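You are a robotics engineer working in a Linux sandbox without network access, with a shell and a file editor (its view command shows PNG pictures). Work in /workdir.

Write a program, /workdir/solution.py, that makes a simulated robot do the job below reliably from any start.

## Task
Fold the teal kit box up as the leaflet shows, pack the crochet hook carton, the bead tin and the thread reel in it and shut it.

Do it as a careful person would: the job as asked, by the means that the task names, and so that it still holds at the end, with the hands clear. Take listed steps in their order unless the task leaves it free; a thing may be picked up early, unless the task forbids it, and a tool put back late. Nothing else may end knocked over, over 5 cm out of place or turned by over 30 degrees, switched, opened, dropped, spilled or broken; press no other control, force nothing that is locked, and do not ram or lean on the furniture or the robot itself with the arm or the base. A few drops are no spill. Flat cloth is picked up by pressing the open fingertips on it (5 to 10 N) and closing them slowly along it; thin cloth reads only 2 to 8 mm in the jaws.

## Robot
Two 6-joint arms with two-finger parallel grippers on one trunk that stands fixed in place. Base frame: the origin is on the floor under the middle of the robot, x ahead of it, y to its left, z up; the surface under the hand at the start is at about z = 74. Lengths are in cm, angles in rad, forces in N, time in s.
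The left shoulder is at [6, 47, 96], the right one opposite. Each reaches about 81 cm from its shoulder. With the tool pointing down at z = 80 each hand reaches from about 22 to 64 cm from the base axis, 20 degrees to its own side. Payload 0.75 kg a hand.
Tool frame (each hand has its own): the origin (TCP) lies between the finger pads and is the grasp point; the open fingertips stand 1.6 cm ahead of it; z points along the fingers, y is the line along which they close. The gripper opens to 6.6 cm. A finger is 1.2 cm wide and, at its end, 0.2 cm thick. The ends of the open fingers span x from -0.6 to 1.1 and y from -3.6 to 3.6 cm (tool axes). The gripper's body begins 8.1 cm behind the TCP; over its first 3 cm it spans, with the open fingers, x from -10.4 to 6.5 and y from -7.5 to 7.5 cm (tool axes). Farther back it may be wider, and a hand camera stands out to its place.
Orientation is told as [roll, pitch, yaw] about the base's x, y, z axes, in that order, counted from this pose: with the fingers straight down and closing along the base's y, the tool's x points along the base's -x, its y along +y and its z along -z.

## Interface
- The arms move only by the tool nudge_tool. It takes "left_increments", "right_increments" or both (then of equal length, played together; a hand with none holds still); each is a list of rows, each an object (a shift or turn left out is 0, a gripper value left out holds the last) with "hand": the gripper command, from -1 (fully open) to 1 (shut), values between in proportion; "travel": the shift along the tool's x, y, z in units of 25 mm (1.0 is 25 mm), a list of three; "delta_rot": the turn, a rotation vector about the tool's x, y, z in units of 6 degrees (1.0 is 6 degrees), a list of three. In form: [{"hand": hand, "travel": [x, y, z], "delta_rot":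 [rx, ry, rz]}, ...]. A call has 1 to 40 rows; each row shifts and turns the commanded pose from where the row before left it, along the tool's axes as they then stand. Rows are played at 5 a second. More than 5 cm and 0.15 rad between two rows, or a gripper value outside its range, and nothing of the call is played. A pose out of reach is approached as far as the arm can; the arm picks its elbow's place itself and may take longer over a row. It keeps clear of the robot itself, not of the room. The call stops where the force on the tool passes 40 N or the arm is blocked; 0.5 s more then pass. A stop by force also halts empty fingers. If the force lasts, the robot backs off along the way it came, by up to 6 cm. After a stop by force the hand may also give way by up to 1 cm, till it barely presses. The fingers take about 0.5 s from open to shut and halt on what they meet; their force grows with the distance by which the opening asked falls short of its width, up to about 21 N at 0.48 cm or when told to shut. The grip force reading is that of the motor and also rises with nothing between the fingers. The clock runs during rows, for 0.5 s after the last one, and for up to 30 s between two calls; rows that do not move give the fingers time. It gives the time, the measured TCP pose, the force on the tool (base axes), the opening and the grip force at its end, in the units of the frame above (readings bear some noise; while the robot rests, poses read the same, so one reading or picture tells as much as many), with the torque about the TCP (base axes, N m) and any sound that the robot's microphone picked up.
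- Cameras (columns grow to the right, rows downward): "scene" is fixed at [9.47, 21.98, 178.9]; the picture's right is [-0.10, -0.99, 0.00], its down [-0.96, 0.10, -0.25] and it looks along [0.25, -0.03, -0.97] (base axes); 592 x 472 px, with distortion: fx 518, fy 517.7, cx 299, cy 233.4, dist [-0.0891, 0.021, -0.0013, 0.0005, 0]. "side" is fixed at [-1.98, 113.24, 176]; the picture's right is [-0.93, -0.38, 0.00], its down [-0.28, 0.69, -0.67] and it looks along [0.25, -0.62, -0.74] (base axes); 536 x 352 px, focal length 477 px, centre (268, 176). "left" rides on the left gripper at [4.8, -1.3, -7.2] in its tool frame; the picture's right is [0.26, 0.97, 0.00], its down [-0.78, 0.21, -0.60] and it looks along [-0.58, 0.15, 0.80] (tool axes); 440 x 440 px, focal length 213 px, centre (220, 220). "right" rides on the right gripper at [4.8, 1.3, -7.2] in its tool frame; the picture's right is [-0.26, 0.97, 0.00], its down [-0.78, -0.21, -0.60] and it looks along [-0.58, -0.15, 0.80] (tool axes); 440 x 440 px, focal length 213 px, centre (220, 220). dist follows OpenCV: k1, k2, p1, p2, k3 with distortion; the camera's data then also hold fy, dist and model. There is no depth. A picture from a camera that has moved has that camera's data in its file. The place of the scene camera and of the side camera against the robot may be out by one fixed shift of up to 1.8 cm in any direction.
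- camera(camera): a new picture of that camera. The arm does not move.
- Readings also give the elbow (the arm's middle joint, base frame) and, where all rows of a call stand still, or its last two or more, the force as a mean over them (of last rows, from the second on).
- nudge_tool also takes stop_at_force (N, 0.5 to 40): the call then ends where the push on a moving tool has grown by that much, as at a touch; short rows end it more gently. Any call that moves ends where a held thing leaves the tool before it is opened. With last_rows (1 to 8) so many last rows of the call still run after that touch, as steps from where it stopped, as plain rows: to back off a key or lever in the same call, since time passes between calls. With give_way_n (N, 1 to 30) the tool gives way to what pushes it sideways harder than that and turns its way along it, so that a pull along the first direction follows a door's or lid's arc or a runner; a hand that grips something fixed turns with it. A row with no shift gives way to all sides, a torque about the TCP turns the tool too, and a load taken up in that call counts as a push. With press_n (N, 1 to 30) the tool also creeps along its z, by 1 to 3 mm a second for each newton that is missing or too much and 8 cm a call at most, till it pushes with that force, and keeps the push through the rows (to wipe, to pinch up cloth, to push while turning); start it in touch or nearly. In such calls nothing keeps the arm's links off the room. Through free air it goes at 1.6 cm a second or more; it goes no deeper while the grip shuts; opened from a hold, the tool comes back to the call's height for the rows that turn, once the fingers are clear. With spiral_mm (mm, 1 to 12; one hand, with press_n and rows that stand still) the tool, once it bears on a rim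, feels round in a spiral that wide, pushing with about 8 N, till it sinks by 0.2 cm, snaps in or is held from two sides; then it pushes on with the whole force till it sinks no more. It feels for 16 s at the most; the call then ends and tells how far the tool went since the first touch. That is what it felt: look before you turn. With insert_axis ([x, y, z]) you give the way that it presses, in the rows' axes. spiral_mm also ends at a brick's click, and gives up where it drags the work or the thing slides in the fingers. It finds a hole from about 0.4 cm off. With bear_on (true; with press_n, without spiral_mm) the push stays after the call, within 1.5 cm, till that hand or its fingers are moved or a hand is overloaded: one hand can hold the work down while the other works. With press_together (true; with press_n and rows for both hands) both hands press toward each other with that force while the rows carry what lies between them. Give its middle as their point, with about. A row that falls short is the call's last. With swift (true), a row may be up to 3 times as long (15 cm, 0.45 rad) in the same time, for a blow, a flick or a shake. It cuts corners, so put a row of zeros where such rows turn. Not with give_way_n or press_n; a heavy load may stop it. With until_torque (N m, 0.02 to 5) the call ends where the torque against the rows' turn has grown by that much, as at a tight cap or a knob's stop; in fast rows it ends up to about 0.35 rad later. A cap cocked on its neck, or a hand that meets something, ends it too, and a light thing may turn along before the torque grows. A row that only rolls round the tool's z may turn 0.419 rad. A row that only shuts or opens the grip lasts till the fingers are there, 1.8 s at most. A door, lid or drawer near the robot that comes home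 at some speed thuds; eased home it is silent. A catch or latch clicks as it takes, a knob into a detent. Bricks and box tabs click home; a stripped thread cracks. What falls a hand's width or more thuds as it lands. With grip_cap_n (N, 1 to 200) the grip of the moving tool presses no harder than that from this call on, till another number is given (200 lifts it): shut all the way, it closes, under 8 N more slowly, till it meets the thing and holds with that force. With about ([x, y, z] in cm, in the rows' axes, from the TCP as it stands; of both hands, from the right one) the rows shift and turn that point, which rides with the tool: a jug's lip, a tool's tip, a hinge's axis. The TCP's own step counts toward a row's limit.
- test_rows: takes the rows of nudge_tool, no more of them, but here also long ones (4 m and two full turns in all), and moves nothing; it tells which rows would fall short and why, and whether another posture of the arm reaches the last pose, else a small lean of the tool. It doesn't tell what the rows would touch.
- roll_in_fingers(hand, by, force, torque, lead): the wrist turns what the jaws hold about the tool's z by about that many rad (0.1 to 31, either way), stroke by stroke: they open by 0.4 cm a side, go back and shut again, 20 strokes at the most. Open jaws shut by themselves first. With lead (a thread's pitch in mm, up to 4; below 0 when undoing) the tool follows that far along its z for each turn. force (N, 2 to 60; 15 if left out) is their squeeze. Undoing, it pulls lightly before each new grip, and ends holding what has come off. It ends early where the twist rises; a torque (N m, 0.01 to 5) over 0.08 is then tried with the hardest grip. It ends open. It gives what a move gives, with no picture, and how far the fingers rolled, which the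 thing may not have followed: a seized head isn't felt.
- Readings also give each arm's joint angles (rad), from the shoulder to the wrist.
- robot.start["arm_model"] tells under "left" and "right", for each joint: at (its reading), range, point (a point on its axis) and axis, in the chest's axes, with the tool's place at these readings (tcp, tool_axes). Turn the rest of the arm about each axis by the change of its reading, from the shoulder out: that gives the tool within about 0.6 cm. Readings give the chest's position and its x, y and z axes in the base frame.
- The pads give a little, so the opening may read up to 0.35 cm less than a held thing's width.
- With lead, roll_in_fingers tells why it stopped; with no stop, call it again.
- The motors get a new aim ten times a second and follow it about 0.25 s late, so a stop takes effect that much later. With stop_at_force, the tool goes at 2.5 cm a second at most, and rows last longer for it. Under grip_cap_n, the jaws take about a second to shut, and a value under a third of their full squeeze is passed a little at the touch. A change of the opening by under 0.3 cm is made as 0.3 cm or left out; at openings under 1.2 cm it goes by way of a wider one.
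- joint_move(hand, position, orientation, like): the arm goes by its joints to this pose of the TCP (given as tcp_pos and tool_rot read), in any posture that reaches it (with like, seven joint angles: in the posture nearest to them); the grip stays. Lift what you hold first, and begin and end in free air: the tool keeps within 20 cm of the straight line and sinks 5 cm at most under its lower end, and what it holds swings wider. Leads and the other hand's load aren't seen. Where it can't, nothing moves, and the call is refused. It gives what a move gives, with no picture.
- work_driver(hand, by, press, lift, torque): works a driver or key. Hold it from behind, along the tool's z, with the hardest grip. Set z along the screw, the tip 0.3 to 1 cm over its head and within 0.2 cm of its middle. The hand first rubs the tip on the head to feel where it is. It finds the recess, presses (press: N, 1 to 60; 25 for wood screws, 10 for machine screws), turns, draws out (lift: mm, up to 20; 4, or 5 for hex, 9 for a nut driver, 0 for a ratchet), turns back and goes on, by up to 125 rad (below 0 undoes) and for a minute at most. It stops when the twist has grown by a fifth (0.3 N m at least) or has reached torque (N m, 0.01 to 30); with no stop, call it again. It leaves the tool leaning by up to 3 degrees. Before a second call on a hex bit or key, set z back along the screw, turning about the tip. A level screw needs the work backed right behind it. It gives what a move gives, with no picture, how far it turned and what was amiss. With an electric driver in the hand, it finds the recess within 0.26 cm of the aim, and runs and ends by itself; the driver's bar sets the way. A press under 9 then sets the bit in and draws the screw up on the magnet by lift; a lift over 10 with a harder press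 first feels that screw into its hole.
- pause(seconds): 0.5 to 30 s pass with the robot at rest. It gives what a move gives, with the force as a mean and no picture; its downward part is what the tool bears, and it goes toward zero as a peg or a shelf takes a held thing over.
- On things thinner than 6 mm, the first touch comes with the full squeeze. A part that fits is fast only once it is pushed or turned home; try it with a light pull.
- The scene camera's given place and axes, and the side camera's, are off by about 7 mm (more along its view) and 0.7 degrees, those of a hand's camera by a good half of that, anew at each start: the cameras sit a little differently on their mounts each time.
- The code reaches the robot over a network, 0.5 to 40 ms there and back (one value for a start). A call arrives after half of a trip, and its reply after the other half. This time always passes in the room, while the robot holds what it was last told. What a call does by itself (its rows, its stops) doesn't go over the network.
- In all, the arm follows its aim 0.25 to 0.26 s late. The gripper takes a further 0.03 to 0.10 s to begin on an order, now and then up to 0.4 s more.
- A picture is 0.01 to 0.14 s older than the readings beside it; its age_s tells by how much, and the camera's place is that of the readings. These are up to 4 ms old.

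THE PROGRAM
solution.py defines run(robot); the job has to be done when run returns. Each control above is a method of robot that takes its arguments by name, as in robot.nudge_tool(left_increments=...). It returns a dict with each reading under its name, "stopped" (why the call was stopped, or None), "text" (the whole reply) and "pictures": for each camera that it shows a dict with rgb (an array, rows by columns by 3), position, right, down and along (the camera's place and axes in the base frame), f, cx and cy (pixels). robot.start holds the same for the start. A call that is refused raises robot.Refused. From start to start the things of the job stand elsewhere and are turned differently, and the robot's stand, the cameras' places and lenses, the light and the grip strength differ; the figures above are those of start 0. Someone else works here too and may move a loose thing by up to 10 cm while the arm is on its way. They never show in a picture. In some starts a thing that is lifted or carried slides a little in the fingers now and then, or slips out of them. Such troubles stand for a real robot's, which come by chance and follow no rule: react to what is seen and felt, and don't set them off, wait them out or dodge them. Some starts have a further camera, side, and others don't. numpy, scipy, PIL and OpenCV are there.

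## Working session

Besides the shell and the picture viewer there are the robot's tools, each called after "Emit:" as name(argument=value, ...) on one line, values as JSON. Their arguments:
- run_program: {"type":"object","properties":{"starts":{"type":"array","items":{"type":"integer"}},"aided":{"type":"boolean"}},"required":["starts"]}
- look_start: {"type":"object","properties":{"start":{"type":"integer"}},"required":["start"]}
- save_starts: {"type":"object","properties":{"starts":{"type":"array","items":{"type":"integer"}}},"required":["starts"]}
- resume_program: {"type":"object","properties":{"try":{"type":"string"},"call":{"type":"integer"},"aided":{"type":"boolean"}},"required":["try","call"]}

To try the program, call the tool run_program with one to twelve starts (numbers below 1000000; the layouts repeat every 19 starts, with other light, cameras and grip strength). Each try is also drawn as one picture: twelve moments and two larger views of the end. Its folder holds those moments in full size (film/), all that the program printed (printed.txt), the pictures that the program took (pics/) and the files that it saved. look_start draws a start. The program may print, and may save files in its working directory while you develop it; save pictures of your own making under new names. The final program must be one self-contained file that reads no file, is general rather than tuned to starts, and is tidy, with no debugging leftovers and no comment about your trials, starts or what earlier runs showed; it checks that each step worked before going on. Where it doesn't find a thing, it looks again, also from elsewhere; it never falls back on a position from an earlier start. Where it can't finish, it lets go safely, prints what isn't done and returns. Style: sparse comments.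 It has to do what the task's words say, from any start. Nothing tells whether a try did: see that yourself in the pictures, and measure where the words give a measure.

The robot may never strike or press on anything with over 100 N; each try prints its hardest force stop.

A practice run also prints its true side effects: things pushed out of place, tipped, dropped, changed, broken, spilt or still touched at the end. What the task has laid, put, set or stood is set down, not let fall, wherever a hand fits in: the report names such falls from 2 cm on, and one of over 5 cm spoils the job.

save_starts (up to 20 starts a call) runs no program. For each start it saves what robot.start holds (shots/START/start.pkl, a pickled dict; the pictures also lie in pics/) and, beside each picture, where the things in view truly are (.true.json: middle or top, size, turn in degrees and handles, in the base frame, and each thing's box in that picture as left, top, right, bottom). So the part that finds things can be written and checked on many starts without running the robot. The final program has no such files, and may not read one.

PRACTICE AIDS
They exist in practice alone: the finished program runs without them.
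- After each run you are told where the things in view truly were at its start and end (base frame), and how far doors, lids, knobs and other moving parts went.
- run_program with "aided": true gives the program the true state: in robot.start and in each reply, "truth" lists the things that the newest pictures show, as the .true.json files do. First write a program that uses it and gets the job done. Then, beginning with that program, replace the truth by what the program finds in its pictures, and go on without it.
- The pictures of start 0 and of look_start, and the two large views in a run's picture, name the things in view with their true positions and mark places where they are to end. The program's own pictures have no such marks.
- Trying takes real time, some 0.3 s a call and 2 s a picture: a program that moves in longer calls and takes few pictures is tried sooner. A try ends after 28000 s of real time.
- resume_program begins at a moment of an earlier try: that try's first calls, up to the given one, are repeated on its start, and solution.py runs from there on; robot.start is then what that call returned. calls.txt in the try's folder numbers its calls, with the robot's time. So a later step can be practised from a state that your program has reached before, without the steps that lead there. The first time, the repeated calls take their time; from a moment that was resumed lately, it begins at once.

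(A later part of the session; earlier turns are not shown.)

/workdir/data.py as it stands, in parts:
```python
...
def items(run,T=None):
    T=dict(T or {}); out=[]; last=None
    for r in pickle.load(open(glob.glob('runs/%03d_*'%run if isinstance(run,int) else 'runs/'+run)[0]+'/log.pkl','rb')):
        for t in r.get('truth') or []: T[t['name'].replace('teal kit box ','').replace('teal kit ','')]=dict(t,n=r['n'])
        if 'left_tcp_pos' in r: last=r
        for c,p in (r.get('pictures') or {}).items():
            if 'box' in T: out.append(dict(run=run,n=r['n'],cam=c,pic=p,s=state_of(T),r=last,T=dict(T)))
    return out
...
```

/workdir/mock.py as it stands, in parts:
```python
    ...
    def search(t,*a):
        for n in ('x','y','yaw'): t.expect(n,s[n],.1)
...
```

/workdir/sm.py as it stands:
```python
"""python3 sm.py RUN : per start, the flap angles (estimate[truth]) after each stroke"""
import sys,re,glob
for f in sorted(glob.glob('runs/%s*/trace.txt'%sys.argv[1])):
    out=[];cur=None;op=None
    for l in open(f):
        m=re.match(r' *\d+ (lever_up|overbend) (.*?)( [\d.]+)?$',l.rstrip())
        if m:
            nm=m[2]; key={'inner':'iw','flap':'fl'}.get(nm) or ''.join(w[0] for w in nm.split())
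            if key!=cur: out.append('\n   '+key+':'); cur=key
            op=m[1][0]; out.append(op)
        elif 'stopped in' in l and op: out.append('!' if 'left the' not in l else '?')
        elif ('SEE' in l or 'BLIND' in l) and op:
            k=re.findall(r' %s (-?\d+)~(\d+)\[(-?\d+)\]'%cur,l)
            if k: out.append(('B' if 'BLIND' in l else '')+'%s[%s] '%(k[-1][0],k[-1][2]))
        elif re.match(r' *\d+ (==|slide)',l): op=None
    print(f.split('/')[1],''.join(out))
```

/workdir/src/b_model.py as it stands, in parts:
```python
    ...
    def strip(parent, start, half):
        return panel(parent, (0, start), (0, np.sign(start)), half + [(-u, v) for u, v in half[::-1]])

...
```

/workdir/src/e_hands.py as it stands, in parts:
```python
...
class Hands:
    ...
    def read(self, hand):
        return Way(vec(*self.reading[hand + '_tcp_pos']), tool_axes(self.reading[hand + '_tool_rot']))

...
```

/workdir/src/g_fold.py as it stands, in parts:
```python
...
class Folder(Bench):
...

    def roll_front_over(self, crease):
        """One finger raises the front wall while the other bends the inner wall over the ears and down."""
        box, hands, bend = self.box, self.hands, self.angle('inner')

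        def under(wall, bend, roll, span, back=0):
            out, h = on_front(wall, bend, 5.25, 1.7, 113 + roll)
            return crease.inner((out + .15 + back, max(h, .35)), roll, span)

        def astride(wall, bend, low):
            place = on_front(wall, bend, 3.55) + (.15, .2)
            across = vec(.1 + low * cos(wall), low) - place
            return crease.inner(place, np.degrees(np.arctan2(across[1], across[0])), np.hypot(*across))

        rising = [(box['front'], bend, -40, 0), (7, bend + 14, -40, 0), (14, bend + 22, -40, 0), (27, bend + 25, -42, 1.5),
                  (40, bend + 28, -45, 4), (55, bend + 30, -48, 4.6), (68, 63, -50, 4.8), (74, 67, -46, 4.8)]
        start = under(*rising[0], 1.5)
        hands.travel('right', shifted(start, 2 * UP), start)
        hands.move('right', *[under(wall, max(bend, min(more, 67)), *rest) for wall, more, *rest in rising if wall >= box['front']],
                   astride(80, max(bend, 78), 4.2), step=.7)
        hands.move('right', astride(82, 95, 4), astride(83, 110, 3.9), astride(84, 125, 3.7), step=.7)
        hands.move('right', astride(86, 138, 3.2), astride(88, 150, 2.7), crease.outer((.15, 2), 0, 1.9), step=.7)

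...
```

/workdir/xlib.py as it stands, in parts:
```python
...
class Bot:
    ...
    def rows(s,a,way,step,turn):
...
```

```bash
cd /workdir && for s in 0 6 2; do echo "#### $s"; awk '/== 12/,0' runs/052_start$s/trace.txt | cut -c1-230 | sed 's/ns=.*box/box/; s/fw=90 t=9. iw=8.//' | head -26; done
```

```text
#### 0
543 == 12 shut the lid
543 bear_on_front
544   . travel  R21 (-0.37 -6.99 7.72) g4.00/0 F[-10, -6, 6]  bw=10 fl=82 box [38.7, -1.2, 74.1] -1.0 t0
545   . bear_on_front  R8 (0.22 -6.71 5.76) g4.06/1 F[-6, -16, 28] fw=91 t=96 iw=84 bw=10 fl=82 box [38.7, -1.2, 74.1] -1.0 t0
546   . travel  L12 (-0.99 16.27 20.04) g6.60/0 F[-8, 10, -3] fw=91 t=96 iw=84 fl=82 box [38.8, -1.2, 74.1] -1.0 t0
548   SEE sl q0.07 0.00 0 (38.6 -1.0 -0) d(0.52 0.05 0.5)  
548 bring_lid_over
549   . travel  L16 (0.23 34.63 2.12) g0.00/16 F[-8, 0, 5] fw=91 t=96 iw=84 l=11 fl=82 box [38.8, -1.1, 74.1] -1.0 t0
550   . bring_lid_over  L40 (-0.15 2.74 12.89) g0.00/15 F[-6, 7, 5]  bw=90 l=38 fl=82 nw=89 nfe=90 fs=90 fw=90 ffe=90 box [38.8, -1.1, 74.1] -1.0 t0
551   . bring_lid_over  L3 (-0.12 1.12 10.12) g0.00/15 F[-7, 7, 5]  bw=90 l=59 fl=82 nw=89 nfe=90 fw=90 ffe=90 fbe=90 box [38.8, -1.1, 74.1] -1.0 t0
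552   .   L4 (0.00 0.80 9.55) g0.00/15 F[-7, 11, 12]  bw=91 l=62 fl=82 nw=89 nfe=90 fw=90 ffe=90 fbe=93 box [38.8, -1.1, 74.1] -1.0 t0
553   .   R8 (0.32 -11.16 7.27) g4.00/0 F[8, 6, -8]  bw=90 l=65 fl=66 nw=89 nfe=90 fw=90 ffe=90 fbe=91 box [39.0, -1.2, 74.1] -1.0 t0
553 tuck_flap
554   . tuck_flap  R2 (0.23 -12.61 10.85) g4.00/0 F[11, 6, -7]  bw=90 l=65 fl=66 nw=89 nbe=92 fs=90 fw=90 fbe=91 box [39.0, -1.2, 74.1] -1.0 t0
555   . tuck_flap  L2 (0.07 0.80 8.37) g0.00/16 F[-3, 4, 4] fw=90 t=95 bw=90 l=70 fl=66 box [39.0, -1.2, 74.1] -1.0 t0
557   SEE sr q0.05 0.01 3 (38.8 -1.1 -0) d(0.47 -0.04 0.6) l 71~0[70] fl 70~2[66] 
558   . tuck_flap  R11 (0.37 -7.25 8.22) g4.00/0 F[-9, -7, 5]  bw=89 l=73 fl=95 nw=89 nfe=90 fw=90 ffe=90 fbe=91 box [39.0, -1.2, 74.1] -1.0 t0
559   . tuck_flap  L4 (0.23 0.52 7.94) g0.00/15 F[-8, 8, 15] R4 (0.28 -7.88 6.11) g4.00/0 F[3, 3, 4]  bw=90 l=73 fl=97 nw=89 nfe=90 fw=90 ffe=90 fbe=91 box [39.3, -1.3, 74.1] -1.0 t0
560   . tuck_flap  R5 (0.39 -14.13 11.77) g4.00/0 F[10, 5, -7] t=95 iw=84 bw=90 l=73 fl=97 box [39.3, -1.3, 74.1] -1.0 t0
561   . tuck_flap  L4 (0.48 0.24 7.95) g0.00/15 F[-10, 11, 21] t=95 iw=84 bw=90 l=73 fl=97 box [39.5, -1.6, 74.1] -1.0 t0
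562   . tuck_flap  L6 (-0.17 4.90 15.43) g0.00/16 F[9, -9, -6]  bw=69 l=50 fl=83 nw=89 nfe=90 nbe=89 fw=90 ffe=90 box [39.2, -1.1, 74.1] -1.0 t0
563   . travel  L18 (-10.75 45.53 22.50) g6.60/0 F[8, -2, -1]  fl=83 box [39.2, -1.1, 74.1] -1.0 t0
564   . travel  R9 (-0.55 -35.02 15.91) g6.60/0 F[-2, 1, -9]  l=42 fl=83 nw=89 nfe=90 ffe=90 box [39.2, -1.1, 74.1] -1.0 t0
566   BLIND sr q0.09 0.17 40 (38.8 -1.1 -0) d(0.27 -0.14 0.6) bw 88~2[69] l 80~16[42] fl 85~5[83] 
566   SEE sr q0.08 0.01 4 (39.0 -1.2 -0) d(0.46 -0.29 0.5) bw 51~2[69] l 36~3[42] fl 89~3[83] 
567   .   L3 (-11.04 45.72 22.47) g6.60/0 F[8, -1, 0]  l=42 fl=83 nw=89 nfe=90 ffe=90 box [39.2, -1.1, 74.1] -1.0 t0
#### 6
776 == 12 shut the lid
776 bear_on_front
777   . travel  R21 (0.27 -7.01 7.72) g3.99/0 F[-8, -5, 6]  bw=16 fl=81 box [38.3, -2.3, 74.1] 1.0 t0
778   . bear_on_front  R8 (0.04 -6.66 6.06) g4.02/1 F[-2, -16, 31] fw=91 t=96 iw=84 bw=16 fl=81 box [38.3, -2.1, 74.1] 2.0 t0
779   . travel  L12 (-0.92 16.35 19.60) g6.57/0 F[-9, 10, -3] fw=91 t=96 iw=84 l=6 fl=81 box [38.3, -2.0, 74.1] 2.0 t0
781   BLIND sl q0.22 0.00 1 (39.2 -2.2 2) d(0.39 -0.31 0.0)  
781   SEE sl q0.20 0.00 1 (39.3 -2.0 2) d(0.50 -0.11 -0.0) fw 89~4[91] t 92~8[96] iw 87~10[84] bw 13~2[16] l 9~3[6] fl 80~2[81] ns 92~1[91] nw 87~2[88] nfe 90~10[90] nbe 87~4[91] fs 95~2[90] fw 83~3[86] ffe 90~10[90] fbe 90~4[92] 
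781 bring_lid_over
782   . travel  L16 (0.13 34.58 2.36) g0.00/26 F[-5, 0, 5] fw=91 t=96 iw=84 l=6 fl=81 box [38.4, -1.9, 74.1] 2.0 t0
783   . bring_lid_over  L40 (0.01 2.83 13.18) g0.00/26 F[-13, 19, 10] fw=91 t=96 iw=84 bw=91 l=36 fl=81 nw=88 nfe=90 fs=90 fw=86 ffe=90 box [38.4, -1.9, 74.1] 1.0 t0
784   . bring_lid_over  L3 (1.72 1.39 12.99) g0.00/26 F[-10, 26, 24]  l=36 fl=81 box [39.7, -3.4, 74.1] -8.0 t0
785   .   L4 (2.08 0.99 13.26) g0.00/0 F[0, -1, 1]  l=31 fl=81 box [39.8, -4.8, 74.1] -10.0 t0 >> stopped in row 4 (left hand): the force on the tool passed its limit at 40 N (
786   .   L9 (1.43 1.12 11.75) g0.00/0 F[-1, 8, 19] R9 (-0.51 -6.92 5.26) g3.93/0 F[10, 2, 18]  bw=91 l=36 fl=81 box [39.8, -4.8, 74.1] -10.0 t0
787   .   R8 (-0.21 -11.24 7.32) g3.99/0 F[8, 6, -9]  bw=91 l=36 fl=81 nw=88 nfe=90 nbe=98 fw=81 ffe=90 box [39.8, -4.8, 74.1] -10.0 t0
787 tuck_flap
788   . tuck_flap  R2 (-0.14 -12.71 10.85) g3.99/0 F[8, 6, -7]  bw=91 l=36 fl=81 nw=88 nfe=90 nbe=98 fw=81 ffe=90 box [39.8, -4.8, 74.1] -10.0 t0
789   . tuck_flap  L2 (1.40 0.94 11.75) g0.00/0 F[-7, 14, 24]  bw=91 l=36 fl=81 nw=88 nfe=90 nbe=99 fw=81 ffe=90 box [39.7, -4.9, 74.1] -10.0 t0
791   BLIND sr q0.14 0.20 93 (39.3 -2.0 2) d(-0.90 2.79 12.0) fw 89~4[90] t 92~8[95] iw 87~10[84] l 67~4[36] fl 76~6[81] nw 87~2[88] nfe 90~10[90] nbe 87~4[100] fw 83~3[81] ffe 90~10[90] fbe 90~4[92] 
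791   SEE sr q0.13 0.08 43 (40.3 -4.6 -11) d(0.09 0.19 -1.4) fw 86~1[90] t 89~9[95] iw 88~14[84] bw 80~2[91] l 45~3[36] fl 64~4[81] ns 92~2[91] nw 128~2[88] nfe 100~2[90] nbe 84~7[100] fs 91~1[90] fw 112~2[81] ffe 87~2[90] fbe 90~
792   . tuck_flap  R9 (0.13 -7.20 8.26) g3.99/0 F[-5, -5, 5]  bw=91 l=36 fl=81 nw=88 nfe=90 nbe=100 fw=81 ffe=90 box [39.7, -5.1, 74.1] -10.0 t0
793   . tuck_flap  L6 (0.47 0.75 8.24) g0.00/0 F[-8, 10, 11] R6 (-0.07 -7.99 6.05) g3.99/0 F[2, 2, 4]  bw=91 l=36 box [39.6, -10.6, 74.1] -10.0 t0
794   . tuck_flap  R5 (-0.20 -14.18 11.89) g3.99/0 F[8, 5, -7]  bw=91 l=36 fl=80 nw=88 nfe=90 nbe=95 fw=81 fbe=95 box [39.6, -10.6, 74.1] -10.0 t0
795   . tuck_flap  L4 (0.77 0.53 8.14) g0.00/0 F[-10, 11, 18]  bw=91 l=36 fl=80 nw=88 nfe=90 nbe=95 fw=81 fbe=95 box [39.8, -10.9, 74.1] -10.0 t0
796   . tuck_flap  L6 (-0.03 5.04 15.85) g0.00/0 F[11, -9, -4]  bw=64 l=22 fl=80 box [39.4, -11.7, 74.1] -10.0 t0
797   . travel  L16 (-19.88 46.59 22.27) g6.54/0 F[9, -3, 1]  bw=38 box [39.4, -11.7, 74.1] -9.0 t0
798   . travel  R12 (3.62 -34.80 15.94) g6.60/0 F[2, -1, 5]  fl=80 box [39.4, -11.7, 74.1] -9.0 t0
#### 2
524 == 12 shut the lid
524 bear_on_front
525   . travel  R21 (-0.04 -6.81 7.90) g4.00/0 F[-8, -5, 4]  bw=14 fl=80 box [40.1, -0.7, 74.1] -1.0 t0
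526   . bear_on_front  R8 (-0.02 -6.61 5.89) g4.03/1 F[-4, -14, 27] fw=91 t=96 iw=84 bw=14 fl=80 box [40.1, -0.5, 74.1] -1.0 t0
527   . travel  L12 (-1.08 16.23 20.02) g6.60/0 F[-9, 10, -3] fw=91 t=96 iw=84 l=8 fl=80 box [40.1, -0.5, 74.1] -1.0 t0
529   SEE sl q0.07 0.00 1 (38.9 -0.7 -1) d(0.14 -0.13 -0.3)  
529 bring_lid_over
530   . travel  L15 (0.18 34.37 2.10) g0.00/26 F[-8, 0, 5] fw=91 t=96 iw=84 l=8 fl=80 box [40.1, -0.4, 74.1] -1.0 t0
531   . bring_lid_over  L40 (-0.04 2.78 13.07) g0.00/25 F[-8, 7, 4]  bw=90 l=38 fl=80 box [40.2, -0.4, 74.1] -2.0 t0
532   . bring_lid_over  L3 (-0.04 1.29 10.32) g0.00/25 F[-8, 7, 6]  bw=90 l=57 fl=80 nw=89 nfe=90 fw=88 ffe=90 fbe=90 box [40.2, -0.4, 74.1] -2.0 t0
533   .   L4 (0.03 1.06 9.47) g0.00/26 F[-9, 10, 9]  bw=90 l=62 fl=80 nw=89 nfe=90 fw=88 ffe=90 fbe=90 box [40.2, -0.4, 74.1] -2.0 t0
534   .   R8 (-0.15 -11.17 7.05) g4.00/0 F[9, 6, -9]  bw=90 l=63 fl=75 nw=89 nfe=90 fw=88 ffe=90 fbe=90 box [40.4, -0.5, 74.1] 0.0 t0
534 tuck_flap
535   . tuck_flap  R2 (-0.04 -12.68 10.59) g4.00/0 F[9, 6, -7]  bw=90 l=64 fl=75 nw=89 nbe=90 fs=90 fw=88 fbe=90 box [40.4, -0.5, 74.1] 0.0 t0
536   . tuck_flap  L2 (0.10 1.07 8.46) g0.00/25 F[-6, 7, 6]  bw=90 l=69 fl=75 nw=89 nbe=90 fs=90 fw=88 fbe=90 box [40.4, -0.5, 74.1] 0.0 t0
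538   SEE sr q0.04 0.03 1 (39.1 -0.6 -1) d(0.12 -0.02 -0.6) l 70~0[69] fl 78~2[75] 
539   . tuck_flap  R11 (0.07 -7.20 8.13) g4.00/0 F[-9, -8, 5]  bw=90 l=69 fl=103 nw=89 nfe=90 fw=88 ffe=90 fbe=90 box [40.4, -0.5, 74.1] 0.0 t0
540   . tuck_flap  L4 (0.27 1.14 6.83) g0.00/26 F[-5, 3, 5] R4 (0.04 -7.68 6.19) g4.00/0 F[2, 4, 6]  bw=87 l=84 fl=93 nw=89 nfe=90 fw=88 ffe=90 fbe=90 box [40.5, -0.4, 74.1] 0.0 t0
541   . tuck_flap  R5 (0.04 -14.25 11.56) g4.00/0 F[10, 5, -7] t=95 iw=84 bw=87 l=84 fl=93 box [40.5, -0.4, 74.1] 0.0 t0
542   . tuck_flap  L4 (0.33 1.18 5.66) g0.00/25 F[-3, 5, 6] t=95 iw=84 bw=88 l=92 fl=88 box [40.5, -0.4, 74.1] 0.0 t0
543   . tuck_flap  L6 (-0.18 5.17 15.23) g0.00/26 F[10, -8, -6]  bw=88 l=93 fl=86 nfe=90 nbe=90 fw=88 ffe=90 fbe=90 box [40.5, -0.4, 74.1] 0.0 t0
544   . travel  L18 (-10.93 45.25 22.25) g6.55/0 F[10, -2, 1]  l=93 fl=86 box [40.5, -0.4, 74.1] 0.0 t0
545   . travel  R9 (-0.69 -35.10 15.58) g6.60/0 F[0, 2, -8]  l=93 fl=86 box [40.5, -0.4, 74.1] 0.0 t0
547   SEE sr q0.06 0.00 1 (39.2 -0.5 -0) d(0.09 -0.01 -0.3) bw 87~2[88] l 92~5[93] fl 85~5[86] 
548   . travel  R19 (-0.87 -5.39 19.65) g6.60/0 F[-11, -16, -4]  l=93 fl=86 box [40.5, -0.4, 74.1] 0.0 t0
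550   SEE sr q0.02 0.00 0 (39.2 -0.5 -0) d(0.10 0.02 -0.2) l 92~5[93] fl 85~5[86] 
```

```bash
cd /workdir && python3 sm.py 052 | cut -c1-420
```

```text
052_start0 
   fs:l-0[0] l-0[0] l5[6] l23[23] l28[28] l?79[78] o87[86] 
   ns:l17[16] l!31[29] l?80[80] o?87[88] 
   iw:l10[9] l25[22] 
   nw:l0[1] -0[1] l15[22] l69[78] 78[78] o88[89] 
   fw:l-2[1] l-1[2] l??-4[19] 3[19] l39[37] l80[79] o!90[90] 
   fl:l6[11] l14[28] l81[82] 
052_start1 
   fs:l-1[0] l-1[0] l-1[0] l4[5] l22[21] l36[36] l74[73] o83[83] o89[89] 
   ns:l19[18] l!31[30] l?78[77] o!88[89] 
   iw:l1[-0] l3[1] l8[7] l8[12] l??22[23] 
052_start11 
   ns:l1[0] l13[15] l29[31] l?78[78] o80[80] o?90[91] 
   fs:l-0[0] l6[6] l19[20] l36[35] l74[72] o80[79] o!86[86] 
   iw:l-0[1] l3[4] l3[12] l13[18] l21[27] 
052_start14 
   fs:l-2[0] l-2[0] l6[9] l20[23] l33[33] l?79[78] o85[84] o!89[89] 
   ns:l1[0] l!2[1] l19[19] l!31[30] l?!77[76] o84[84] o?90[91] 
   iw:l-0[1] l1[2] l4[9] l12[15] l23[26] 
   nw:l3[2] l22[24] l!78[79] o83[85] o!89[90] 
   fw:l-7[0] l-8[0] l-4[9] l-5[21] l38[34] l80[78] o88[87] 
   fl:l4[23] l76[78] 
052_start2 
   ns:l18[18] l34[34] l?!78[78] o?85[86] o89[90] 
   fs:l4[5] l18[18] l28[27] l40[40] l?79[78] o?86[86] 
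   iw:l5[5] l12[12] l19[23] 
   nw:l19[23] l!74[75] o82[84] 83[84] o89[90] 
   fw:l3[10] 7[10] l25[23] l41[40] l79[78] o89[88] 
   fl:l11[23] l!79[79] 
052_start3 
   fs:l0[0] l1[1] l2[2] l16[17] l33[33] l75[76] o?86[86] 
   ns:l1[1] l19[18] l35[33] l!76[75] o?86[86] 
   iw:l-1[-0] l3[2] l10[11] l18[19] 
   nw:l2[3] 1[3] 4[3] l20[24] l!79[80] o89[90] 
   fw:l-5[0] l-5[1] l-3[0] l-5[2] l-3[10] l17[20] 17[20] l35[31] l78[78] o89[90] 
   fl:l11[23] l79[79] 
052_start4 
   ns:l14[14] l31[30] l?76[76] o!84[84] o?88[88] 
   fs:l-1[2] l2[4] l7[9] l17[19] l34[34] l?77[76] o?86[86] 
   iw:l-1[-0] l-0[-0] l-1[-0] l-0[-0] l7[12] l19[18] 
052_start5 
052_start6 
   ns:l15[17] l!30[30] l?!77[76] o82[82] o!88[90] 
   fs:l-0[1] l11[11] l22[22] l?33[30] l73[70] o83[82] o89[88] 
   iw:l-0[-0] l0[-0] l0[-1] l0[-0] l0[-0] l0[-0] l-0[-1] l-0[-0] l0[-0] l0[-0] l-0[-0] l1[-0] l1[-0] l2[2] l3[3] l2[2] l2[2] l2[2] l2[2] l3[2] l1[11] l12[18] l23[28] 
   nw:l20[23] l72[78] 78[78] o88[89] 
   fw:l2[4] 3[4] l1[12] l24[23] l37[36] l78[77] o87[86] 
   fl:l12[23] l!80[81] 
052_start9 
   ns:l2[0] l1[1] l20[19] l35[34] l77[75] o86[86] 
   fs:l4[6] l17[17] l35[32] l?79[78] o86[86] 
   iw:l1[0] l3[4] l11[12] l22[24] 
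   nw:l5[11] 3[11] l28[29] l83[83] o89[90] 
   fw:l0[6] 2[6] l-5[20] l39[38] l80[80] o!89[89] 
   fl:l-5[0] l14[23] l77[79] 
```

```bash
cd /workdir && grep -v "\. travel" runs/052_start5/trace.txt | awk '/== 1/,0' | cut -c1-200 | head -20; grep -h "carry\|SETBACK" runs/052_start*/trace.txt | grep -v "  \. " | cut -c1-120 | grep -v "^... carry right [a-z]* \[\[" | head -40
```

```text
 35 == 1 make room
 35 find_things
 36   THINGS s tin [ 33.2 -22.9] h37 [-0.4 -0.8] reel [ 55.8 -18.4] h90 [-0.1 -1. ] carton [ 40.8 -35.1] h144 [-0.5 -1.2]
 36 carry right tin Spot(xy=array([ 33., -25.]), heading=0)
 37   MISS right [ 0.1  -0.14 -0.63] 0.7
 38   THINGS r tin [ 33.4 -22.4] h45 [-0.2 -0.3]
 40   . carry  R3 (-12.65 -28.86 0.38) g6.59/0 F[-2, 0, 5]  box [46.8, 6.6, 74.1] -1.0 t0
 41   . carry  R1 (-12.69 -28.90 0.23) g4.81/10 F[-2, -2, 4]  box [46.8, 6.6, 74.1] -1.0 t0
 42   . carry  R6 (-12.65 -31.45 2.57) g4.81/10 F[2, 2, 5]  box [46.8, 6.6, 74.1] -1.0 t0
 43   . carry  R4 (-12.62 -31.51 0.22) g4.81/10 F[-1, -1, 12]  box [46.8, 6.6, 74.1] -1.0 t0
 44   . carry  R1 (-12.71 -31.59 -0.00) g5.92/0 F[0, 0, 8]  box [46.8, 6.6, 74.1] -1.0 t0
 45   . carry  R5 (-12.58 -31.38 7.36) g5.88/0 F[-1, 0, -8]  box [46.8, 6.6, 74.1] -1.0 t0
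 46   .   L3 (-19.10 37.79 22.24) g6.59/0 F[6, -1, 2]  box [46.8, 6.6, 74.1] -1.0 t0
 47   .   R3 (-12.30 -31.33 8.29) g6.59/0 F[-2, -1, -9]  box [46.8, 6.6, 74.1] -1.0 t0
 47 find_things
 49   THINGS s tin [ 33.1 -25.5] h171 [-0.5 -0.8] reel [ 55.8 -18.4] h90 [-0.1 -1. ] carton [ 40.8 -35. ] h144 [-0.5 -1.1]
 50   .   L3 (-19.13 37.79 22.21) g6.59/0 F[6, -1, 2]  box [46.8, 6.6, 74.1] -1.0 t0
 51   .   R3 (-16.42 -50.95 22.50) g6.59/0 F[7, 2, 0]  box [46.8, 6.6, 74.1] -1.0 t0
 51 find_things
 52   THINGS s tin [ 33.1 -25.5] h171 [-0.5 -0.8] reel [ 55.8 -18.4] h90 [-0.1 -1. ] carton [ 40.8 -35. ] h144 [-0.5 -1.1]
 36 carry right carton Spot(xy=array([ 51., -19.]), heading=90)
 45 carry right tin Spot(xy=array([ 33., -26.]), heading=0)
 54 carry left reel Spot(xy=array([33., -1.]), heading=0)
 64 carry right reel Spot(xy=array([ 58., -24.]), heading=0)
504 carry right tin Spot(xy=array([34.6848445 , -3.11684199]), heading=-0.35059372287480095)
517 carry right reel Spot(xy=array([42.2513871 , -3.46982385]), heading=-0.42781083854391405)
530 carry right carton Spot(xy=array([38.4918947 ,  2.25438551]), heading=-0.4359406252263147)
 38 carry right carton Spot(xy=array([ 51., -21.]), heading=90)
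 47 carry right tin Spot(xy=array([ 35., -26.]), heading=0)
 56 carry right reel Spot(xy=array([ 58., -24.]), heading=0)
292 carry right carton Spot(xy=array([ 52., -22.]), heading=90)
 36 carry right carton Spot(xy=array([ 51., -19.]), heading=90)
 45 carry right tin Spot(xy=array([ 33., -26.]), heading=0)
 54 carry right reel Spot(xy=array([ 58., -24.]), heading=0)
 39 carry right carton Spot(xy=array([ 51., -21.]), heading=90)
 48 carry right tin Spot(xy=array([ 33., -26.]), heading=0)
 57 carry right reel Spot(xy=array([ 58., -24.]), heading=0)
622 carry right tin Spot(xy=array([35.0713423 , -3.26051224]), heading=0.4329275351856764)
635 carry right reel Spot(xy=array([42.63932565, -3.54661122]), heading=0.26230172684832553)
648 carry right carton Spot(xy=array([38.82004379,  2.15031145]), heading=0.28436048154319454)
 35 carry right carton Spot(xy=array([ 51., -22.]), heading=90)
 44 carry right tin Spot(xy=array([ 36., -26.]), heading=0)
 53 carry right reel Spot(xy=array([ 58., -24.]), heading=0)
485 carry right tin Spot(xy=array([35.08683765, -2.94137231]), heading=-1.1298082236699707)
498 carry right reel Spot(xy=array([42.45672249, -3.32651708]), heading=-1.4204195922689817)
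511 carry right carton Spot(xy=array([38.78750352,  2.46752855]), heading=-1.3195614730370482)
 36 carry right carton Spot(xy=array([ 51., -21.]), heading=90)
 45 carry right tin Spot(xy=array([ 33., -26.]), heading=0)
 54 carry right reel Spot(xy=array([ 58., -24.]), heading=0)
559 carry right tin Spot(xy=array([34.40268975, -3.60231372]), heading=-0.11224323075981654)
572 carry right reel Spot(xy=array([41.98921203, -3.80643468]), heading=-0.1813084201175139)
585 carry right carton Spot(xy=array([38.19683939,  1.90565749]), heading=-0.1639987346946356)
 38 carry right carton Spot(xy=array([ 51., -19.]), heading=90)
 47 carry right tin Spot(xy=array([ 33., -26.]), heading=0)
 56 carry right reel Spot(xy=array([ 58., -24.]), heading=0)
 36 carry right tin Spot(xy=array([ 33., -25.]), heading=0)
 37 carry right carton Spot(xy=array([ 51., -19.]), heading=90)
 46 carry right tin Spot(xy=array([ 33., -26.]), heading=0)
 55 carry right reel Spot(xy=array([ 58., -24.]), heading=0)
737 carry right tin Spot(xy=array([35.70107409, -4.23103469]), heading=1.9672607305926122)
```

```bash
cd /workdir && awk '/== 3/,/== 4/' runs/052_start6/trace.txt | grep -v "\. travel\|SEE" | sed 's/ns=.*box/box/' | cut -c1-150 | head -44; echo; awk '/== 3/,/== 4/' runs/052_start2/trace.txt | grep -v "\. travel\|SEE" | sed 's/ns=.*box/box/' | cut -c1-150 | head -16
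```

```text
208 == 3 crease the inner wall
211 slide_box [39.5, 19.0] 2.6
211 lever_up inner
213   . lever_up  L7 (-2.13 -16.83 -0.05) g6.51/0 F[4, -3, 19] box [37.2, 18.1, 74.1] 5.0 t0
214   . lever_up  L1 (-2.18 -16.79 -0.09) g6.51/0 F[12, -19, 6] box [37.2, 18.1, 74.1] 5.0 t0
215   . lever_up  L1 (-2.20 -16.78 -0.07) g6.51/0 F[12, -18, 6] box [37.2, 18.1, 74.1] 5.0 t0
216   . lever_up  L2 (-2.18 -16.41 -0.09) g5.94/8 F[6, -12, 6] t=1 box [37.3, 18.2, 74.1] 5.0 t0
217   . lever_up  L12 (-2.29 -14.89 1.82) g5.10/0 F[3, -4, 4] t=1 box [37.4, 18.9, 74.1] 3.0 t0
218   . lever_up  L14 (-2.06 -16.86 7.51) g6.45/0 F[-1, 1, -7] t=1 box [37.4, 18.6, 74.1] 4.0 t0
221 slide_box [39.5, 19.0] 2.6
221 lever_up inner
223   . lever_up  L7 (-2.24 -16.76 -0.05) g6.36/0 F[2, 0, 21] t=1 box [37.4, 18.6, 74.1] 4.0 t0
224   . lever_up  L1 (-2.26 -16.75 -0.09) g6.42/0 F[9, -16, 7] t=1 box [37.4, 18.6, 74.1] 4.0 t0
225   . lever_up  L1 (-2.26 -16.75 -0.06) g6.42/0 F[10, -17, 6] t=1 box [37.4, 18.6, 74.1] 4.0 t0
226   . lever_up  L2 (-2.30 -16.36 -0.05) g6.06/8 F[10, -18, 6] t=1 box [37.4, 18.7, 74.1] 4.0 t0
227   . lever_up  L12 (-2.33 -14.86 1.87) g5.13/0 F[2, -4, 4] t=1 box [37.7, 19.1, 74.1] 2.0 t0
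228   . lever_up  L14 (-2.01 -16.78 7.48) g6.42/0 F[-1, 1, -6] t=1 box [37.8, 18.8, 74.1] 3.0 t0
231 slide_box [39.5, 19.0] 2.6
231 lever_up inner
233   . lever_up  L7 (-2.13 -16.59 -0.00) g6.48/0 F[7, -7, 22] t=1 box [37.8, 18.8, 74.1] 3.0 t0
234   . lever_up  L1 (-2.17 -16.62 -0.06) g6.60/0 F[10, -14, 8] t=1 box [37.8, 18.8, 74.1] 3.0 t0
235   . lever_up  L1 (-2.17 -16.61 -0.05) g6.60/0 F[9, -14, 8] t=1 box [37.8, 18.8, 74.1] 3.0 t0
236   . lever_up  L1 (-2.17 -16.62 -0.04) g6.60/0 F[10, -14, 7] t=1 box [37.8, 18.8, 74.1] 3.0 t0
237   . lever_up  L1 (-2.18 -16.61 -0.01) g6.60/0 F[10, -16, 7] t=1 box [37.8, 18.8, 74.1] 3.0 t0
238   . lever_up  L2 (-2.19 -16.37 -0.03) g6.21/6 F[10, -18, 7] t=1 box [37.9, 18.9, 74.1] 3.0 t0
239   . lever_up  L12 (-2.27 -15.08 1.97) g5.28/0 F[1, -4, 8] t=1 iw=-1 box [37.9, 18.9, 74.1] 2.0 t0
240   . lever_up  L14 (-1.96 -16.94 7.38) g6.45/0 F[0, 0, -6] t=1 iw=-1 box [38.0, 18.6, 74.1] 3.0 t0
243 slide_box [39.5, 19.0] 2.6
243 lever_up inner
245   . lever_up  L7 (-2.08 -16.79 -0.07) g6.42/0 F[-4, 9, 19] t=1 iw=-1 box [38.0, 18.6, 74.1] 3.0 t0
246   . lever_up  L1 (-2.15 -16.74 -0.09) g6.39/0 F[12, -17, 6] t=1 iw=-1 box [38.0, 18.6, 74.1] 3.0 t0
247   . lever_up  L1 (-2.16 -16.72 -0.06) g6.42/0 F[11, -18, 7] t=1 iw=-1 box [38.0, 18.6, 74.1] 3.0 t0
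248   . lever_up  L2 (-2.18 -16.33 -0.07) g5.94/4 F[11, -18, 5] box [38.0, 18.8, 74.1] 3.0 t0
249   . lever_up  L12 (-2.23 -14.83 1.83) g4.98/0 F[2, -4, 2] t=1 box [38.4, 19.3, 74.1] 1.0 t0
250   . lever_up  L14 (-2.03 -16.89 7.40) g6.60/0 F[0, 1, -6] t=1 box [38.5, 19.1, 74.1] 1.0 t0
253 slide_box [39.5, 19.0] 2.6
253 lever_up inner
255   . lever_up  L7 (-2.27 -16.61 -0.04) g6.48/0 F[-3, 7, 21] t=1 box [38.5, 19.1, 74.1] 1.0 t0
256   . lever_up  L1 (-2.28 -16.61 -0.07) g6.60/0 F[9, -14, 10] t=1 box [38.5, 19.1, 74.1] 1.0 t0
257   . lever_up  L1 (-2.28 -16.62 -0.05) g6.60/0 F[8, -13, 9] t=1 box [38.5, 19.1, 74.1] 1.0 t0
258   . lever_up  L1 (-2.28 -16.62 -0.05) g6.60/0 F[8, -14, 9] t=1 box [38.5, 19.1, 74.1] 1.0 t0
259   . lever_up  L1 (-2.28 -16.63 -0.03) g6.60/0 F[9, -14, 10] t=1 box [38.5, 19.1, 74.1] 1.0 t0
260   . lever_up  L2 (-2.29 -16.42 -0.04) g6.21/9 F[9, -18, 6] t=1 box [38.5, 19.1, 74.1] 1.0 t0
261   . lever_up  L12 (-2.40 -15.14 1.92) g5.22/0 F[2, -4, 8] t=1 box [38.5, 19.1, 74.1] 1.0 t0

211 == 3 crease the inner wall
214 slide_box [39.5, 19.0] 2.6
214 lever_up inner
216   . lever_up  L7 (-2.17 -16.79 -0.04) g6.60/1 F[10, -13, 20] box [39.7, 19.1, 74.1] -1.0 t0
217   . lever_up  L1 (-2.22 -16.71 -0.03) g6.53/0 F[9, -17, 7] t=1 box [39.7, 19.2, 74.1] -1.0 t0
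218   . lever_up  L1 (-2.24 -16.68 -0.02) g6.53/0 F[11, -19, 8] t=1 box [39.7, 19.2, 74.1] -1.0 t0
219   . lever_up  L2 (-2.24 -16.30 -0.04) g5.95/9 F[8, -16, 8] t=1 box [39.7, 19.2, 74.1] -1.0 t0
220   . lever_up  L12 (-2.22 -15.03 1.98) g5.17/0 F[2, -3, 9] t=1 iw=5 box [40.0, 19.9, 74.1] -3.0 t0
221   . lever_up  L14 (-2.04 -16.63 6.97) g6.58/0 F[0, 1, -7] t=2 iw=5 box [40.1, 19.6, 74.1] -3.0 t0
224 slide_box [39.5, 19.0] 2.6
224 lever_up inner
226   . lever_up  L7 (-2.21 -16.56 0.03) g6.55/0 F[10, -12, 20] t=2 iw=5 box [40.1, 19.6, 74.1] -3.0 t0
227   . lever_up  L1 (-2.26 -16.48 -0.06) g6.55/0 F[10, -15, 8] t=2 iw=5 box [40.1, 19.6, 74.1] -3.0 t0
228   . lever_up  L1 (-2.27 -16.48 -0.05) g6.55/0 F[10, -16, 8] t=2 iw=5 box [40.1, 19.6, 74.1] -3.0 t0
229   . lever_up  L1 (-2.28 -16.47 -0.04) g6.55/0 F[10, -16, 6] t=2 iw=5 box [40.1, 19.6, 74.1] -3.0 t0
230   . lever_up  L1 (-2.28 -16.47 0.04) g6.55/0 F[10, -16, 7] t=2 iw=5 box [40.1, 19.6, 74.1] -3.0 t0
```

```bash
cd /workdir && cat > fl.py <<'E'
import sys,glob,re,collections
S={'near side':'ns','far side':'fs','inner':'iw','near wing':'nw','far wing':'fw','flap':'fl'}
out=collections.defaultdict(list)
for r in sys.argv[1:]:
  for f in sorted(glob.glob(f'runs/{r}_start*/trace.txt')):
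    L=open(f).read().split('\n'); last={}
    for i,l in enumerate(L):
        m=re.match(r'\s*\d+ lever_up (.*)',l)
        if not m: continue
        k=S[m[1]]; rows=[]
        for x in L[i+1:]:
            if '. lever_up' in x: rows.append(x)
            elif '. travel' in x and not rows or 'MISS' in x: continue
            else: break
        def val(x):
            v=re.findall(r' %s=(-?\d+)'%k,x); return int(v[-1]) if v else 0
        j=[n for n,x in enumerate(rows) if re.search(r' L1[2-4] ',x)]
        if not j or not any(' L1 ' in x for x in rows): continue
        j=j[0]; before=last.get(k,0); after=val(rows[-1]); last[k]=after
        if before>3: continue
        g=lambda x:re.search(r'g([\d.]+)/(\d+)',x).groups(); F=lambda x:re.search(r'F\[(.*?)\]',x)[1].split(',')[2]
        out[k].append('%s:%d n%d sq%s/%s Fz%s ro%s/%s a%d>%d'%(f.split('/')[1][1:].replace('_start','s'),before,j-2,*g(rows[j-1]),F(rows[j-1]).strip(),*g(rows[j]),val(rows[j]),after))
for k,v in out.items():
    print('##',k,sum(int(x.split('>')[1])>3 for x in v),'/',len(v))
    if k in sys.argv[0:0]+['iw','fs']:
        for n in range(0,len(v),4): print(' | '.join(v[n:n+4]))
E
python3 fl.py 052 | cut -c1-200
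```

```text
## fs 9 / 22
52s0:0 n3 sq6.22/7 Fz6 ro5.05/0 a0>0 | 52s0:0 n4 sq6.10/6 Fz7 ro4.82/0 a0>0 | 52s0:0 n3 sq6.02/6 Fz6 ro4.90/0 a6>6 | 52s1:0 n4 sq6.26/7 Fz7 ro5.18/0 a0>0
52s1:0 n4 sq6.08/6 Fz6 ro4.94/0 a0>0 | 52s1:0 n5 sq6.19/7 Fz8 ro4.98/0 a0>0 | 52s1:0 n2 sq5.95/7 Fz8 ro4.97/0 a5>5 | 52s11:0 n5 sq6.16/6 Fz9 ro4.91/0 a0>0
52s11:0 n5 sq5.98/6 Fz8 ro5.04/0 a6>6 | 52s14:0 n2 sq6.04/8 Fz9 ro4.90/0 a0>0 | 52s14:0 n9 sq5.87/5 Fz4 ro4.81/0 a0>0 | 52s14:0 n1 sq5.97/4 Fz11 ro4.88/0 a9>9
52s2:0 n3 sq6.22/5 Fz8 ro5.38/0 a5>5 | 52s3:0 n7 sq6.36/5 Fz5 ro5.15/0 a0>0 | 52s3:0 n2 sq5.68/4 Fz6 ro4.56/0 a0>1 | 52s3:1 n5 sq6.44/4 Fz7 ro5.49/0 a2>2
52s3:2 n3 sq6.02/5 Fz6 ro5.07/4 a45>17 | 52s4:0 n3 sq6.09/7 Fz7 ro4.99/0 a1>2 | 52s4:2 n6 sq5.89/7 Fz5 ro4.86/0 a4>4 | 52s6:0 n7 sq6.21/6 Fz6 ro5.16/0 a1>1
52s6:1 n3 sq5.91/8 Fz7 ro4.80/0 a11>11 | 52s9:0 n2 sq6.07/6 Fz6 ro5.06/0 a6>6
## ns 9 / 14
## iw 9 / 41
52s0:0 n1 sq6.02/5 Fz8 ro5.30/5 a31>9 | 52s1:0 n2 sq6.12/6 Fz7 ro5.00/0 a0>0 | 52s1:0 n4 sq6.10/6 Fz7 ro4.98/0 a1>1 | 52s1:1 n3 sq6.10/6 Fz7 ro5.03/0 a7>7
52s11:0 n1 sq5.96/4 Fz6 ro4.84/0 a1>1 | 52s11:1 n3 sq6.34/6 Fz8 ro5.30/0 a4>4 | 52s14:0 n5 sq6.02/9 Fz8 ro4.94/0 a1>1 | 52s14:1 n6 sq6.19/6 Fz8 ro5.07/0 a2>2
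52s14:2 n4 sq6.10/5 Fz8 ro5.28/3 a30>9 | 52s2:0 n2 sq5.95/9 Fz8 ro5.17/0 a5>5 | 52s3:0 n2 sq5.88/7 Fz6 ro5.04/0 a0>0 | 52s3:0 n5 sq6.10/7 Fz6 ro5.24/0 a2>2
52s3:2 n3 sq5.94/5 Fz9 ro5.18/4 a34>11 | 52s4:0 n3 sq6.12/8 Fz9 ro4.96/0 a0>0 | 52s4:0 n5 sq6.01/7 Fz7 ro4.98/0 a0>0 | 52s4:0 n2 sq5.87/7 Fz4 ro4.80/0 a0>0
52s4:0 n3 sq6.10/8 Fz8 ro4.90/0 a0>0 | 52s4:0 n2 sq5.92/8 Fz8 ro5.07/4 a36>12 | 52s6:0 n2 sq5.94/8 Fz6 ro5.10/0 a0>0 | 52s6:0 n2 sq6.06/8 Fz6 ro5.13/0 a0>0
52s6:0 n4 sq6.21/6 Fz7 ro5.28/0 a-1>-1 | 52s6:-1 n2 sq5.94/4 Fz5 ro4.98/0 a0>0 | 52s6:0 n4 sq6.21/9 Fz6 ro5.22/0 a0>0 | 52s6:0 n2 sq6.09/9 Fz6 ro5.04/0 a0>0
52s6:0 n4 sq6.27/5 Fz7 ro5.22/0 a-1>-1 | 52s6:-1 n10 sq5.94/6 Fz6 ro5.01/0 a0>0 | 52s6:0 n7 sq6.15/6 Fz6 ro5.16/0 a0>0 | 52s6:0 n5 sq5.97/6 Fz6 ro4.98/0 a0>0
52s6:0 n2 sq5.91/7 Fz6 ro4.95/0 a0>0 | 52s6:0 n4 sq6.21/6 Fz6 ro5.28/0 a0>0 | 52s6:0 n3 sq5.91/9 Fz6 ro4.83/0 a0>0 | 52s6:0 n3 sq6.15/7 Fz6 ro5.01/0 a2>2
52s6:2 n3 sq6.09/5 Fz7 ro4.95/0 a3>3 | 52s6:3 n3 sq6.09/10 Fz7 ro4.98/0 a2>2 | 52s6:2 n3 sq5.97/9 Fz6 ro4.86/0 a2>2 | 52s6:2 n1 sq5.91/7 Fz6 ro4.89/0 a2>2
52s6:2 n4 sq6.18/5 Fz7 ro5.28/0 a2>2 | 52s6:2 n4 sq6.24/7 Fz8 ro5.01/0 a2>2 | 52s6:2 n3 sq6.00/9 Fz6 ro5.07/3 a36>11 | 52s9:0 n5 sq6.10/8 Fz7 ro5.06/0 a0>0
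52s9:0 n4 sq6.05/4 Fz8 ro5.22/0 a4>4
## nw 6 / 9
## fw 6 / 14
## fl 6 / 7
```

```bash
cd /workdir && for s in 1 11 4; do echo "#### $s"; awk '/== 6/,0' runs/052_start$s/trace.txt | awk '/SETBACK/{n++} n==1' | grep -v "\. travel" | sed 's/ nbe=[-0-9]*//; s/ fbe=[-0-9]*//; s/roll_front_over/rfo/' | cut -c1-160 | head -22 | tail -19; done; python3 - <<'E'
import pickle
L=pickle.load(open('/workdir/runs/052_start11/log.pkl','rb'))
for e in L:
    if e['n'] in (335,336): print([l for l in e['text'].split('\n') if 'reach' in l or 'left_tcp' in l or 'left_joint' in l or 'left joints' in l])
E
```

```text
#### 1
#### 11
#### 4
['left_tcp_pos: [31.07, -11.14, 81.59]', 'left_joint angles: [1.34, 0.922, 0.0, 1.105, -0.86, 0.829, 0.159]', "left joints allow a turn about the tool's z of: [0.524, -2.793]"]
['left_tcp_pos: [31.02, -11.05, 81.56]', 'left_joint angles: [1.339, 0.92, 0.0, 1.103, -0.836, 0.831, 0.161]', "left hand out of reach, approached as far as the arm can: row 2 (row 2: the arm would meet the robot's body; short by 0.8 cm and 0.017 rad)", "left joints allow a turn about the tool's z of: [0.349, -2.793]"]
```

```bash
cd /workdir && f(){ awk -v a=$2 -v b=$3 '$1>=a && $1<=b' runs/052_start$1/trace.txt | grep -v "\. travel\|MISS" | sed 's/ nbe=[-0-9]*//; s/ fbe=[-0-9]*//; s/roll_front_over/rfo/; s/ box.*//' | cut -c1-150; }; echo 1; f 1 366 378; echo 11;  f 11 346 360; echo 4; f 4 376 400
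```

```text
1
366   .   R3 (-2.34 -34.47 15.97) g6.60/0 F[8, -2, -3] fw=52 t=31 iw=74 ns=89 nfe=87 ffe=88
366 slide_box [38.5, -1.5] 1.5
366 hold_down -2 6 30 180 -38
368   . hold_down  L7 (-2.07 5.81 0.32) g0.00/16 F[7, -11, 18] fw=52 iw=74 ns=89 nfe=87 fs=89 ffe=88
370   SEE sr q0.02 0.02 1 (38.5 -1.2 3) d(0.20 -0.02 0.3) iw 86~2[74] 
370 rfo
372   . rfo  R18 (5.31 -7.50 7.35) g4.73/0 F[10, 5, 2] fw=50 t=43 iw=75 ns=90 nfe=88 fs=90 ffe=88
373   . rfo  L14 (-2.17 6.09 0.32) g0.00/16 F[6, -6, 25] R14 (5.03 -8.09 5.11) g3.65/0 F[-8, -11, 5] fw=36 t=41 iw=83 ns=91 nfe=88 fs=91 ffe=88
374   . rfo  R11 (4.99 -8.04 5.04) g3.46/2 F[-12, -16, 12] fw=38 t=40 iw=83 ns=91 nfe=101 fs=91 ffe=101
375   . rfo  R4 (5.17 -7.92 4.76) g3.58/0 F[3, 3, 1] fw=33 t=40 iw=83 ns=90 nfe=89 fs=90 ffe=88
376   . rfo  L5 (-2.11 6.38 0.30) g0.00/16 F[6, -8, 21] R5 (5.59 -7.69 4.75) g2.18/5 F[-15, -20, 23] fw=32 t=45 iw=80 ns=90 nfe=91 fs=90 ffe=90
377   .   R4 (5.60 -7.83 4.73) g2.03/23 F[13, 11, 10] fw=30 t=48 iw=78 ns=90 nfe=89 fs=91 ffe=88
378   .   R3 (5.56 -7.82 4.74) g2.04/12 F[1, 0, 6] fw=29 t=48 iw=78 ns=90 nfe=89 fs=91 ffe=87
378 press_home
11
346   .   R3 (0.99 -36.10 15.90) g6.56/0 F[2, -1, 1] fw=52 t=44 iw=69 nfe=88 ffe=86
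346 slide_box [38.5, -1.5] 1.5
346 hold_down -2 6 30 180 -38
348   . hold_down  L7 (-1.85 5.81 0.38) g0.00/17 F[9, -11, 19] fw=51 iw=69 ns=90 nfe=88 fs=86 ffe=86
350   SEE sr q0.02 0.00 0 (38.1 -0.4 -2) d(0.29 -0.18 0.4) iw 69~3[69] 
350 rfo
352   . rfo  R17 (4.82 -7.48 4.93) g3.70/0 F[-12, -12, 2] fw=30 t=50 iw=81 ns=86 nfe=96 fs=83 ffe=96
353   . rfo  R10 (4.95 -7.22 4.31) g3.41/0 F[-12, -13, 2] fw=27 t=52 iw=86 ns=85 nfe=96 fs=83 ffe=96
354   . rfo  R4 (5.04 -7.47 2.22) g1.91/0 F[-13, -14, 3] fw=23 t=62 iw=104 ns=85 nfe=96 fs=83 ffe=96
355   .   R4 (4.94 -7.95 2.16) g0.79/6 F[15, 18, -6] t=59 iw=103 ns=85 nfe=86 fs=82 ffe=84
356   .   R3 (4.70 -7.77 2.23) g0.22/11 F[13, 18, 0] fw=2 t=58 iw=105 ns=85 nfe=86 fs=82 ffe=85
356 press_home
357   . press_home  L40 (-7.00 -5.05 8.73) g0.00/17 F[1, -3, 5] fw=14 t=59 iw=104 ns=85 nfe=89 fs=81 ffe=89
358   . press_home  L4 (-4.95 -7.77 6.82) g0.00/18 F[-2, 10, 4] fw=14 t=59 iw=104 ns=85 nfe=89 fs=81 ffe=89
359   . press_home  L3 (-5.26 -7.88 5.81) g0.00/17 F[-2, 9, 5] fw=14 t=59 iw=104 ns=85 nfe=89 fs=81 ffe=90
360   . press_home  L3 (-5.75 -7.69 4.86) g0.00/17 F[-1, 8, 4] fw=14 t=59 iw=104 ns=85 nfe=89 fs=81 ffe=90
4
379   SEE sr q0.01 0.13 17 (37.3 -3.1 -7) d(0.15 -0.70 1.1)  NET p fw t
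380   .   L3 (-15.96 45.23 21.20) g6.60/0 F[0, 1, 4] fw=52 t=35 iw=75 ns=87 nw=1 nfe=86 fs=86 ffe=87
381   .   R3 (5.58 -33.34 16.18) g6.58/0 F[-7, 2, 1] fw=52 t=35 iw=75 ns=87 nw=1 nfe=86 fs=86 ffe=87
381 slide_box [38.5, -1.5] 1.5
383   . slide_box  L2 (-8.60 4.02 3.30) g4.00/0 F[-4, 9, 3] fw=52 t=35 iw=75 ns=87 nw=1 nfe=86 fs=86 ffe=87
384   . slide_box  L1 (-8.60 3.98 3.27) g0.09/30 F[-4, 8, 4] fw=52 t=35 iw=75 ns=89 nw=1 nfe=88 fs=86 ffe=87
385   . slide_box  L7 (-7.65 3.51 3.74) g0.09/29 F[-7, 14, 1] fw=51 t=35 iw=75 ns=88 nw=1 nfe=86 fs=86 ffe=87
386   . slide_box  L6 (-7.54 3.67 9.63) g6.60/0 F[-1, 2, -6] fw=51 t=35 iw=75 ns=88 nw=1 nfe=86 fs=86 ffe=87
389   SEE slr q0.01 0.00 2 (38.9 -2.0 0) d(0.01 -0.02 0.3) ns 88~1[88] 
389 hold_down -2 6 30 180 -38
391   . hold_down  L7 (-2.08 6.02 0.26) g0.00/23 F[5, -7, 18] fw=51 iw=75 ns=88 nw=1 nfe=86 fs=86 ffe=87
393   SEE sr q0.01 0.00 2 (39.0 -1.9 1) d(0.20 -0.10 0.5) iw 88~3[75] 
393 rfo
395   . rfo  R19 (4.93 -7.10 7.07) g4.67/0 F[1, 1, 2] fw=60 t=45 iw=71 ns=90 nfe=91 fs=90 ffe=91
396   . rfo  L15 (-2.03 6.04 0.29) g0.00/22 F[1, 0, 5] R15 (5.03 -6.87 7.05) g4.47/0 F[3, 2, -1] fw=62 t=42 iw=74 ns=90 nfe=98 fs=90 ffe=98
397   . rfo  L14 (-2.06 6.18 0.30) g0.00/22 F[0, 0, 3] R14 (5.10 -6.77 6.61) g3.48/0 F[0, 0, 3] fw=64 t=44 iw=71 ns=90 nfe=94 fs=90 ffe=98
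398   . rfo  L11 (-2.11 6.20 0.28) g0.00/22 F[2, -3, 21] R11 (5.19 -7.43 5.23) g3.40/1 F[-11, -11, 12] fw=46 t=43 iw=77 ns=90 nfe=90 fs=90 ffe=90
399   . rfo  R4 (5.29 -7.43 5.03) g2.33/12 F[-19, -20, 26] fw=47 t=44 iw=76 ns=90 nfe=95 fs=90 ffe=96
400   .   R4 (5.33 -7.48 5.05) g2.17/25 F[7, 9, 17] fw=46 t=49 iw=71 ns=90 nfe=89 fs=90 ffe=89
```

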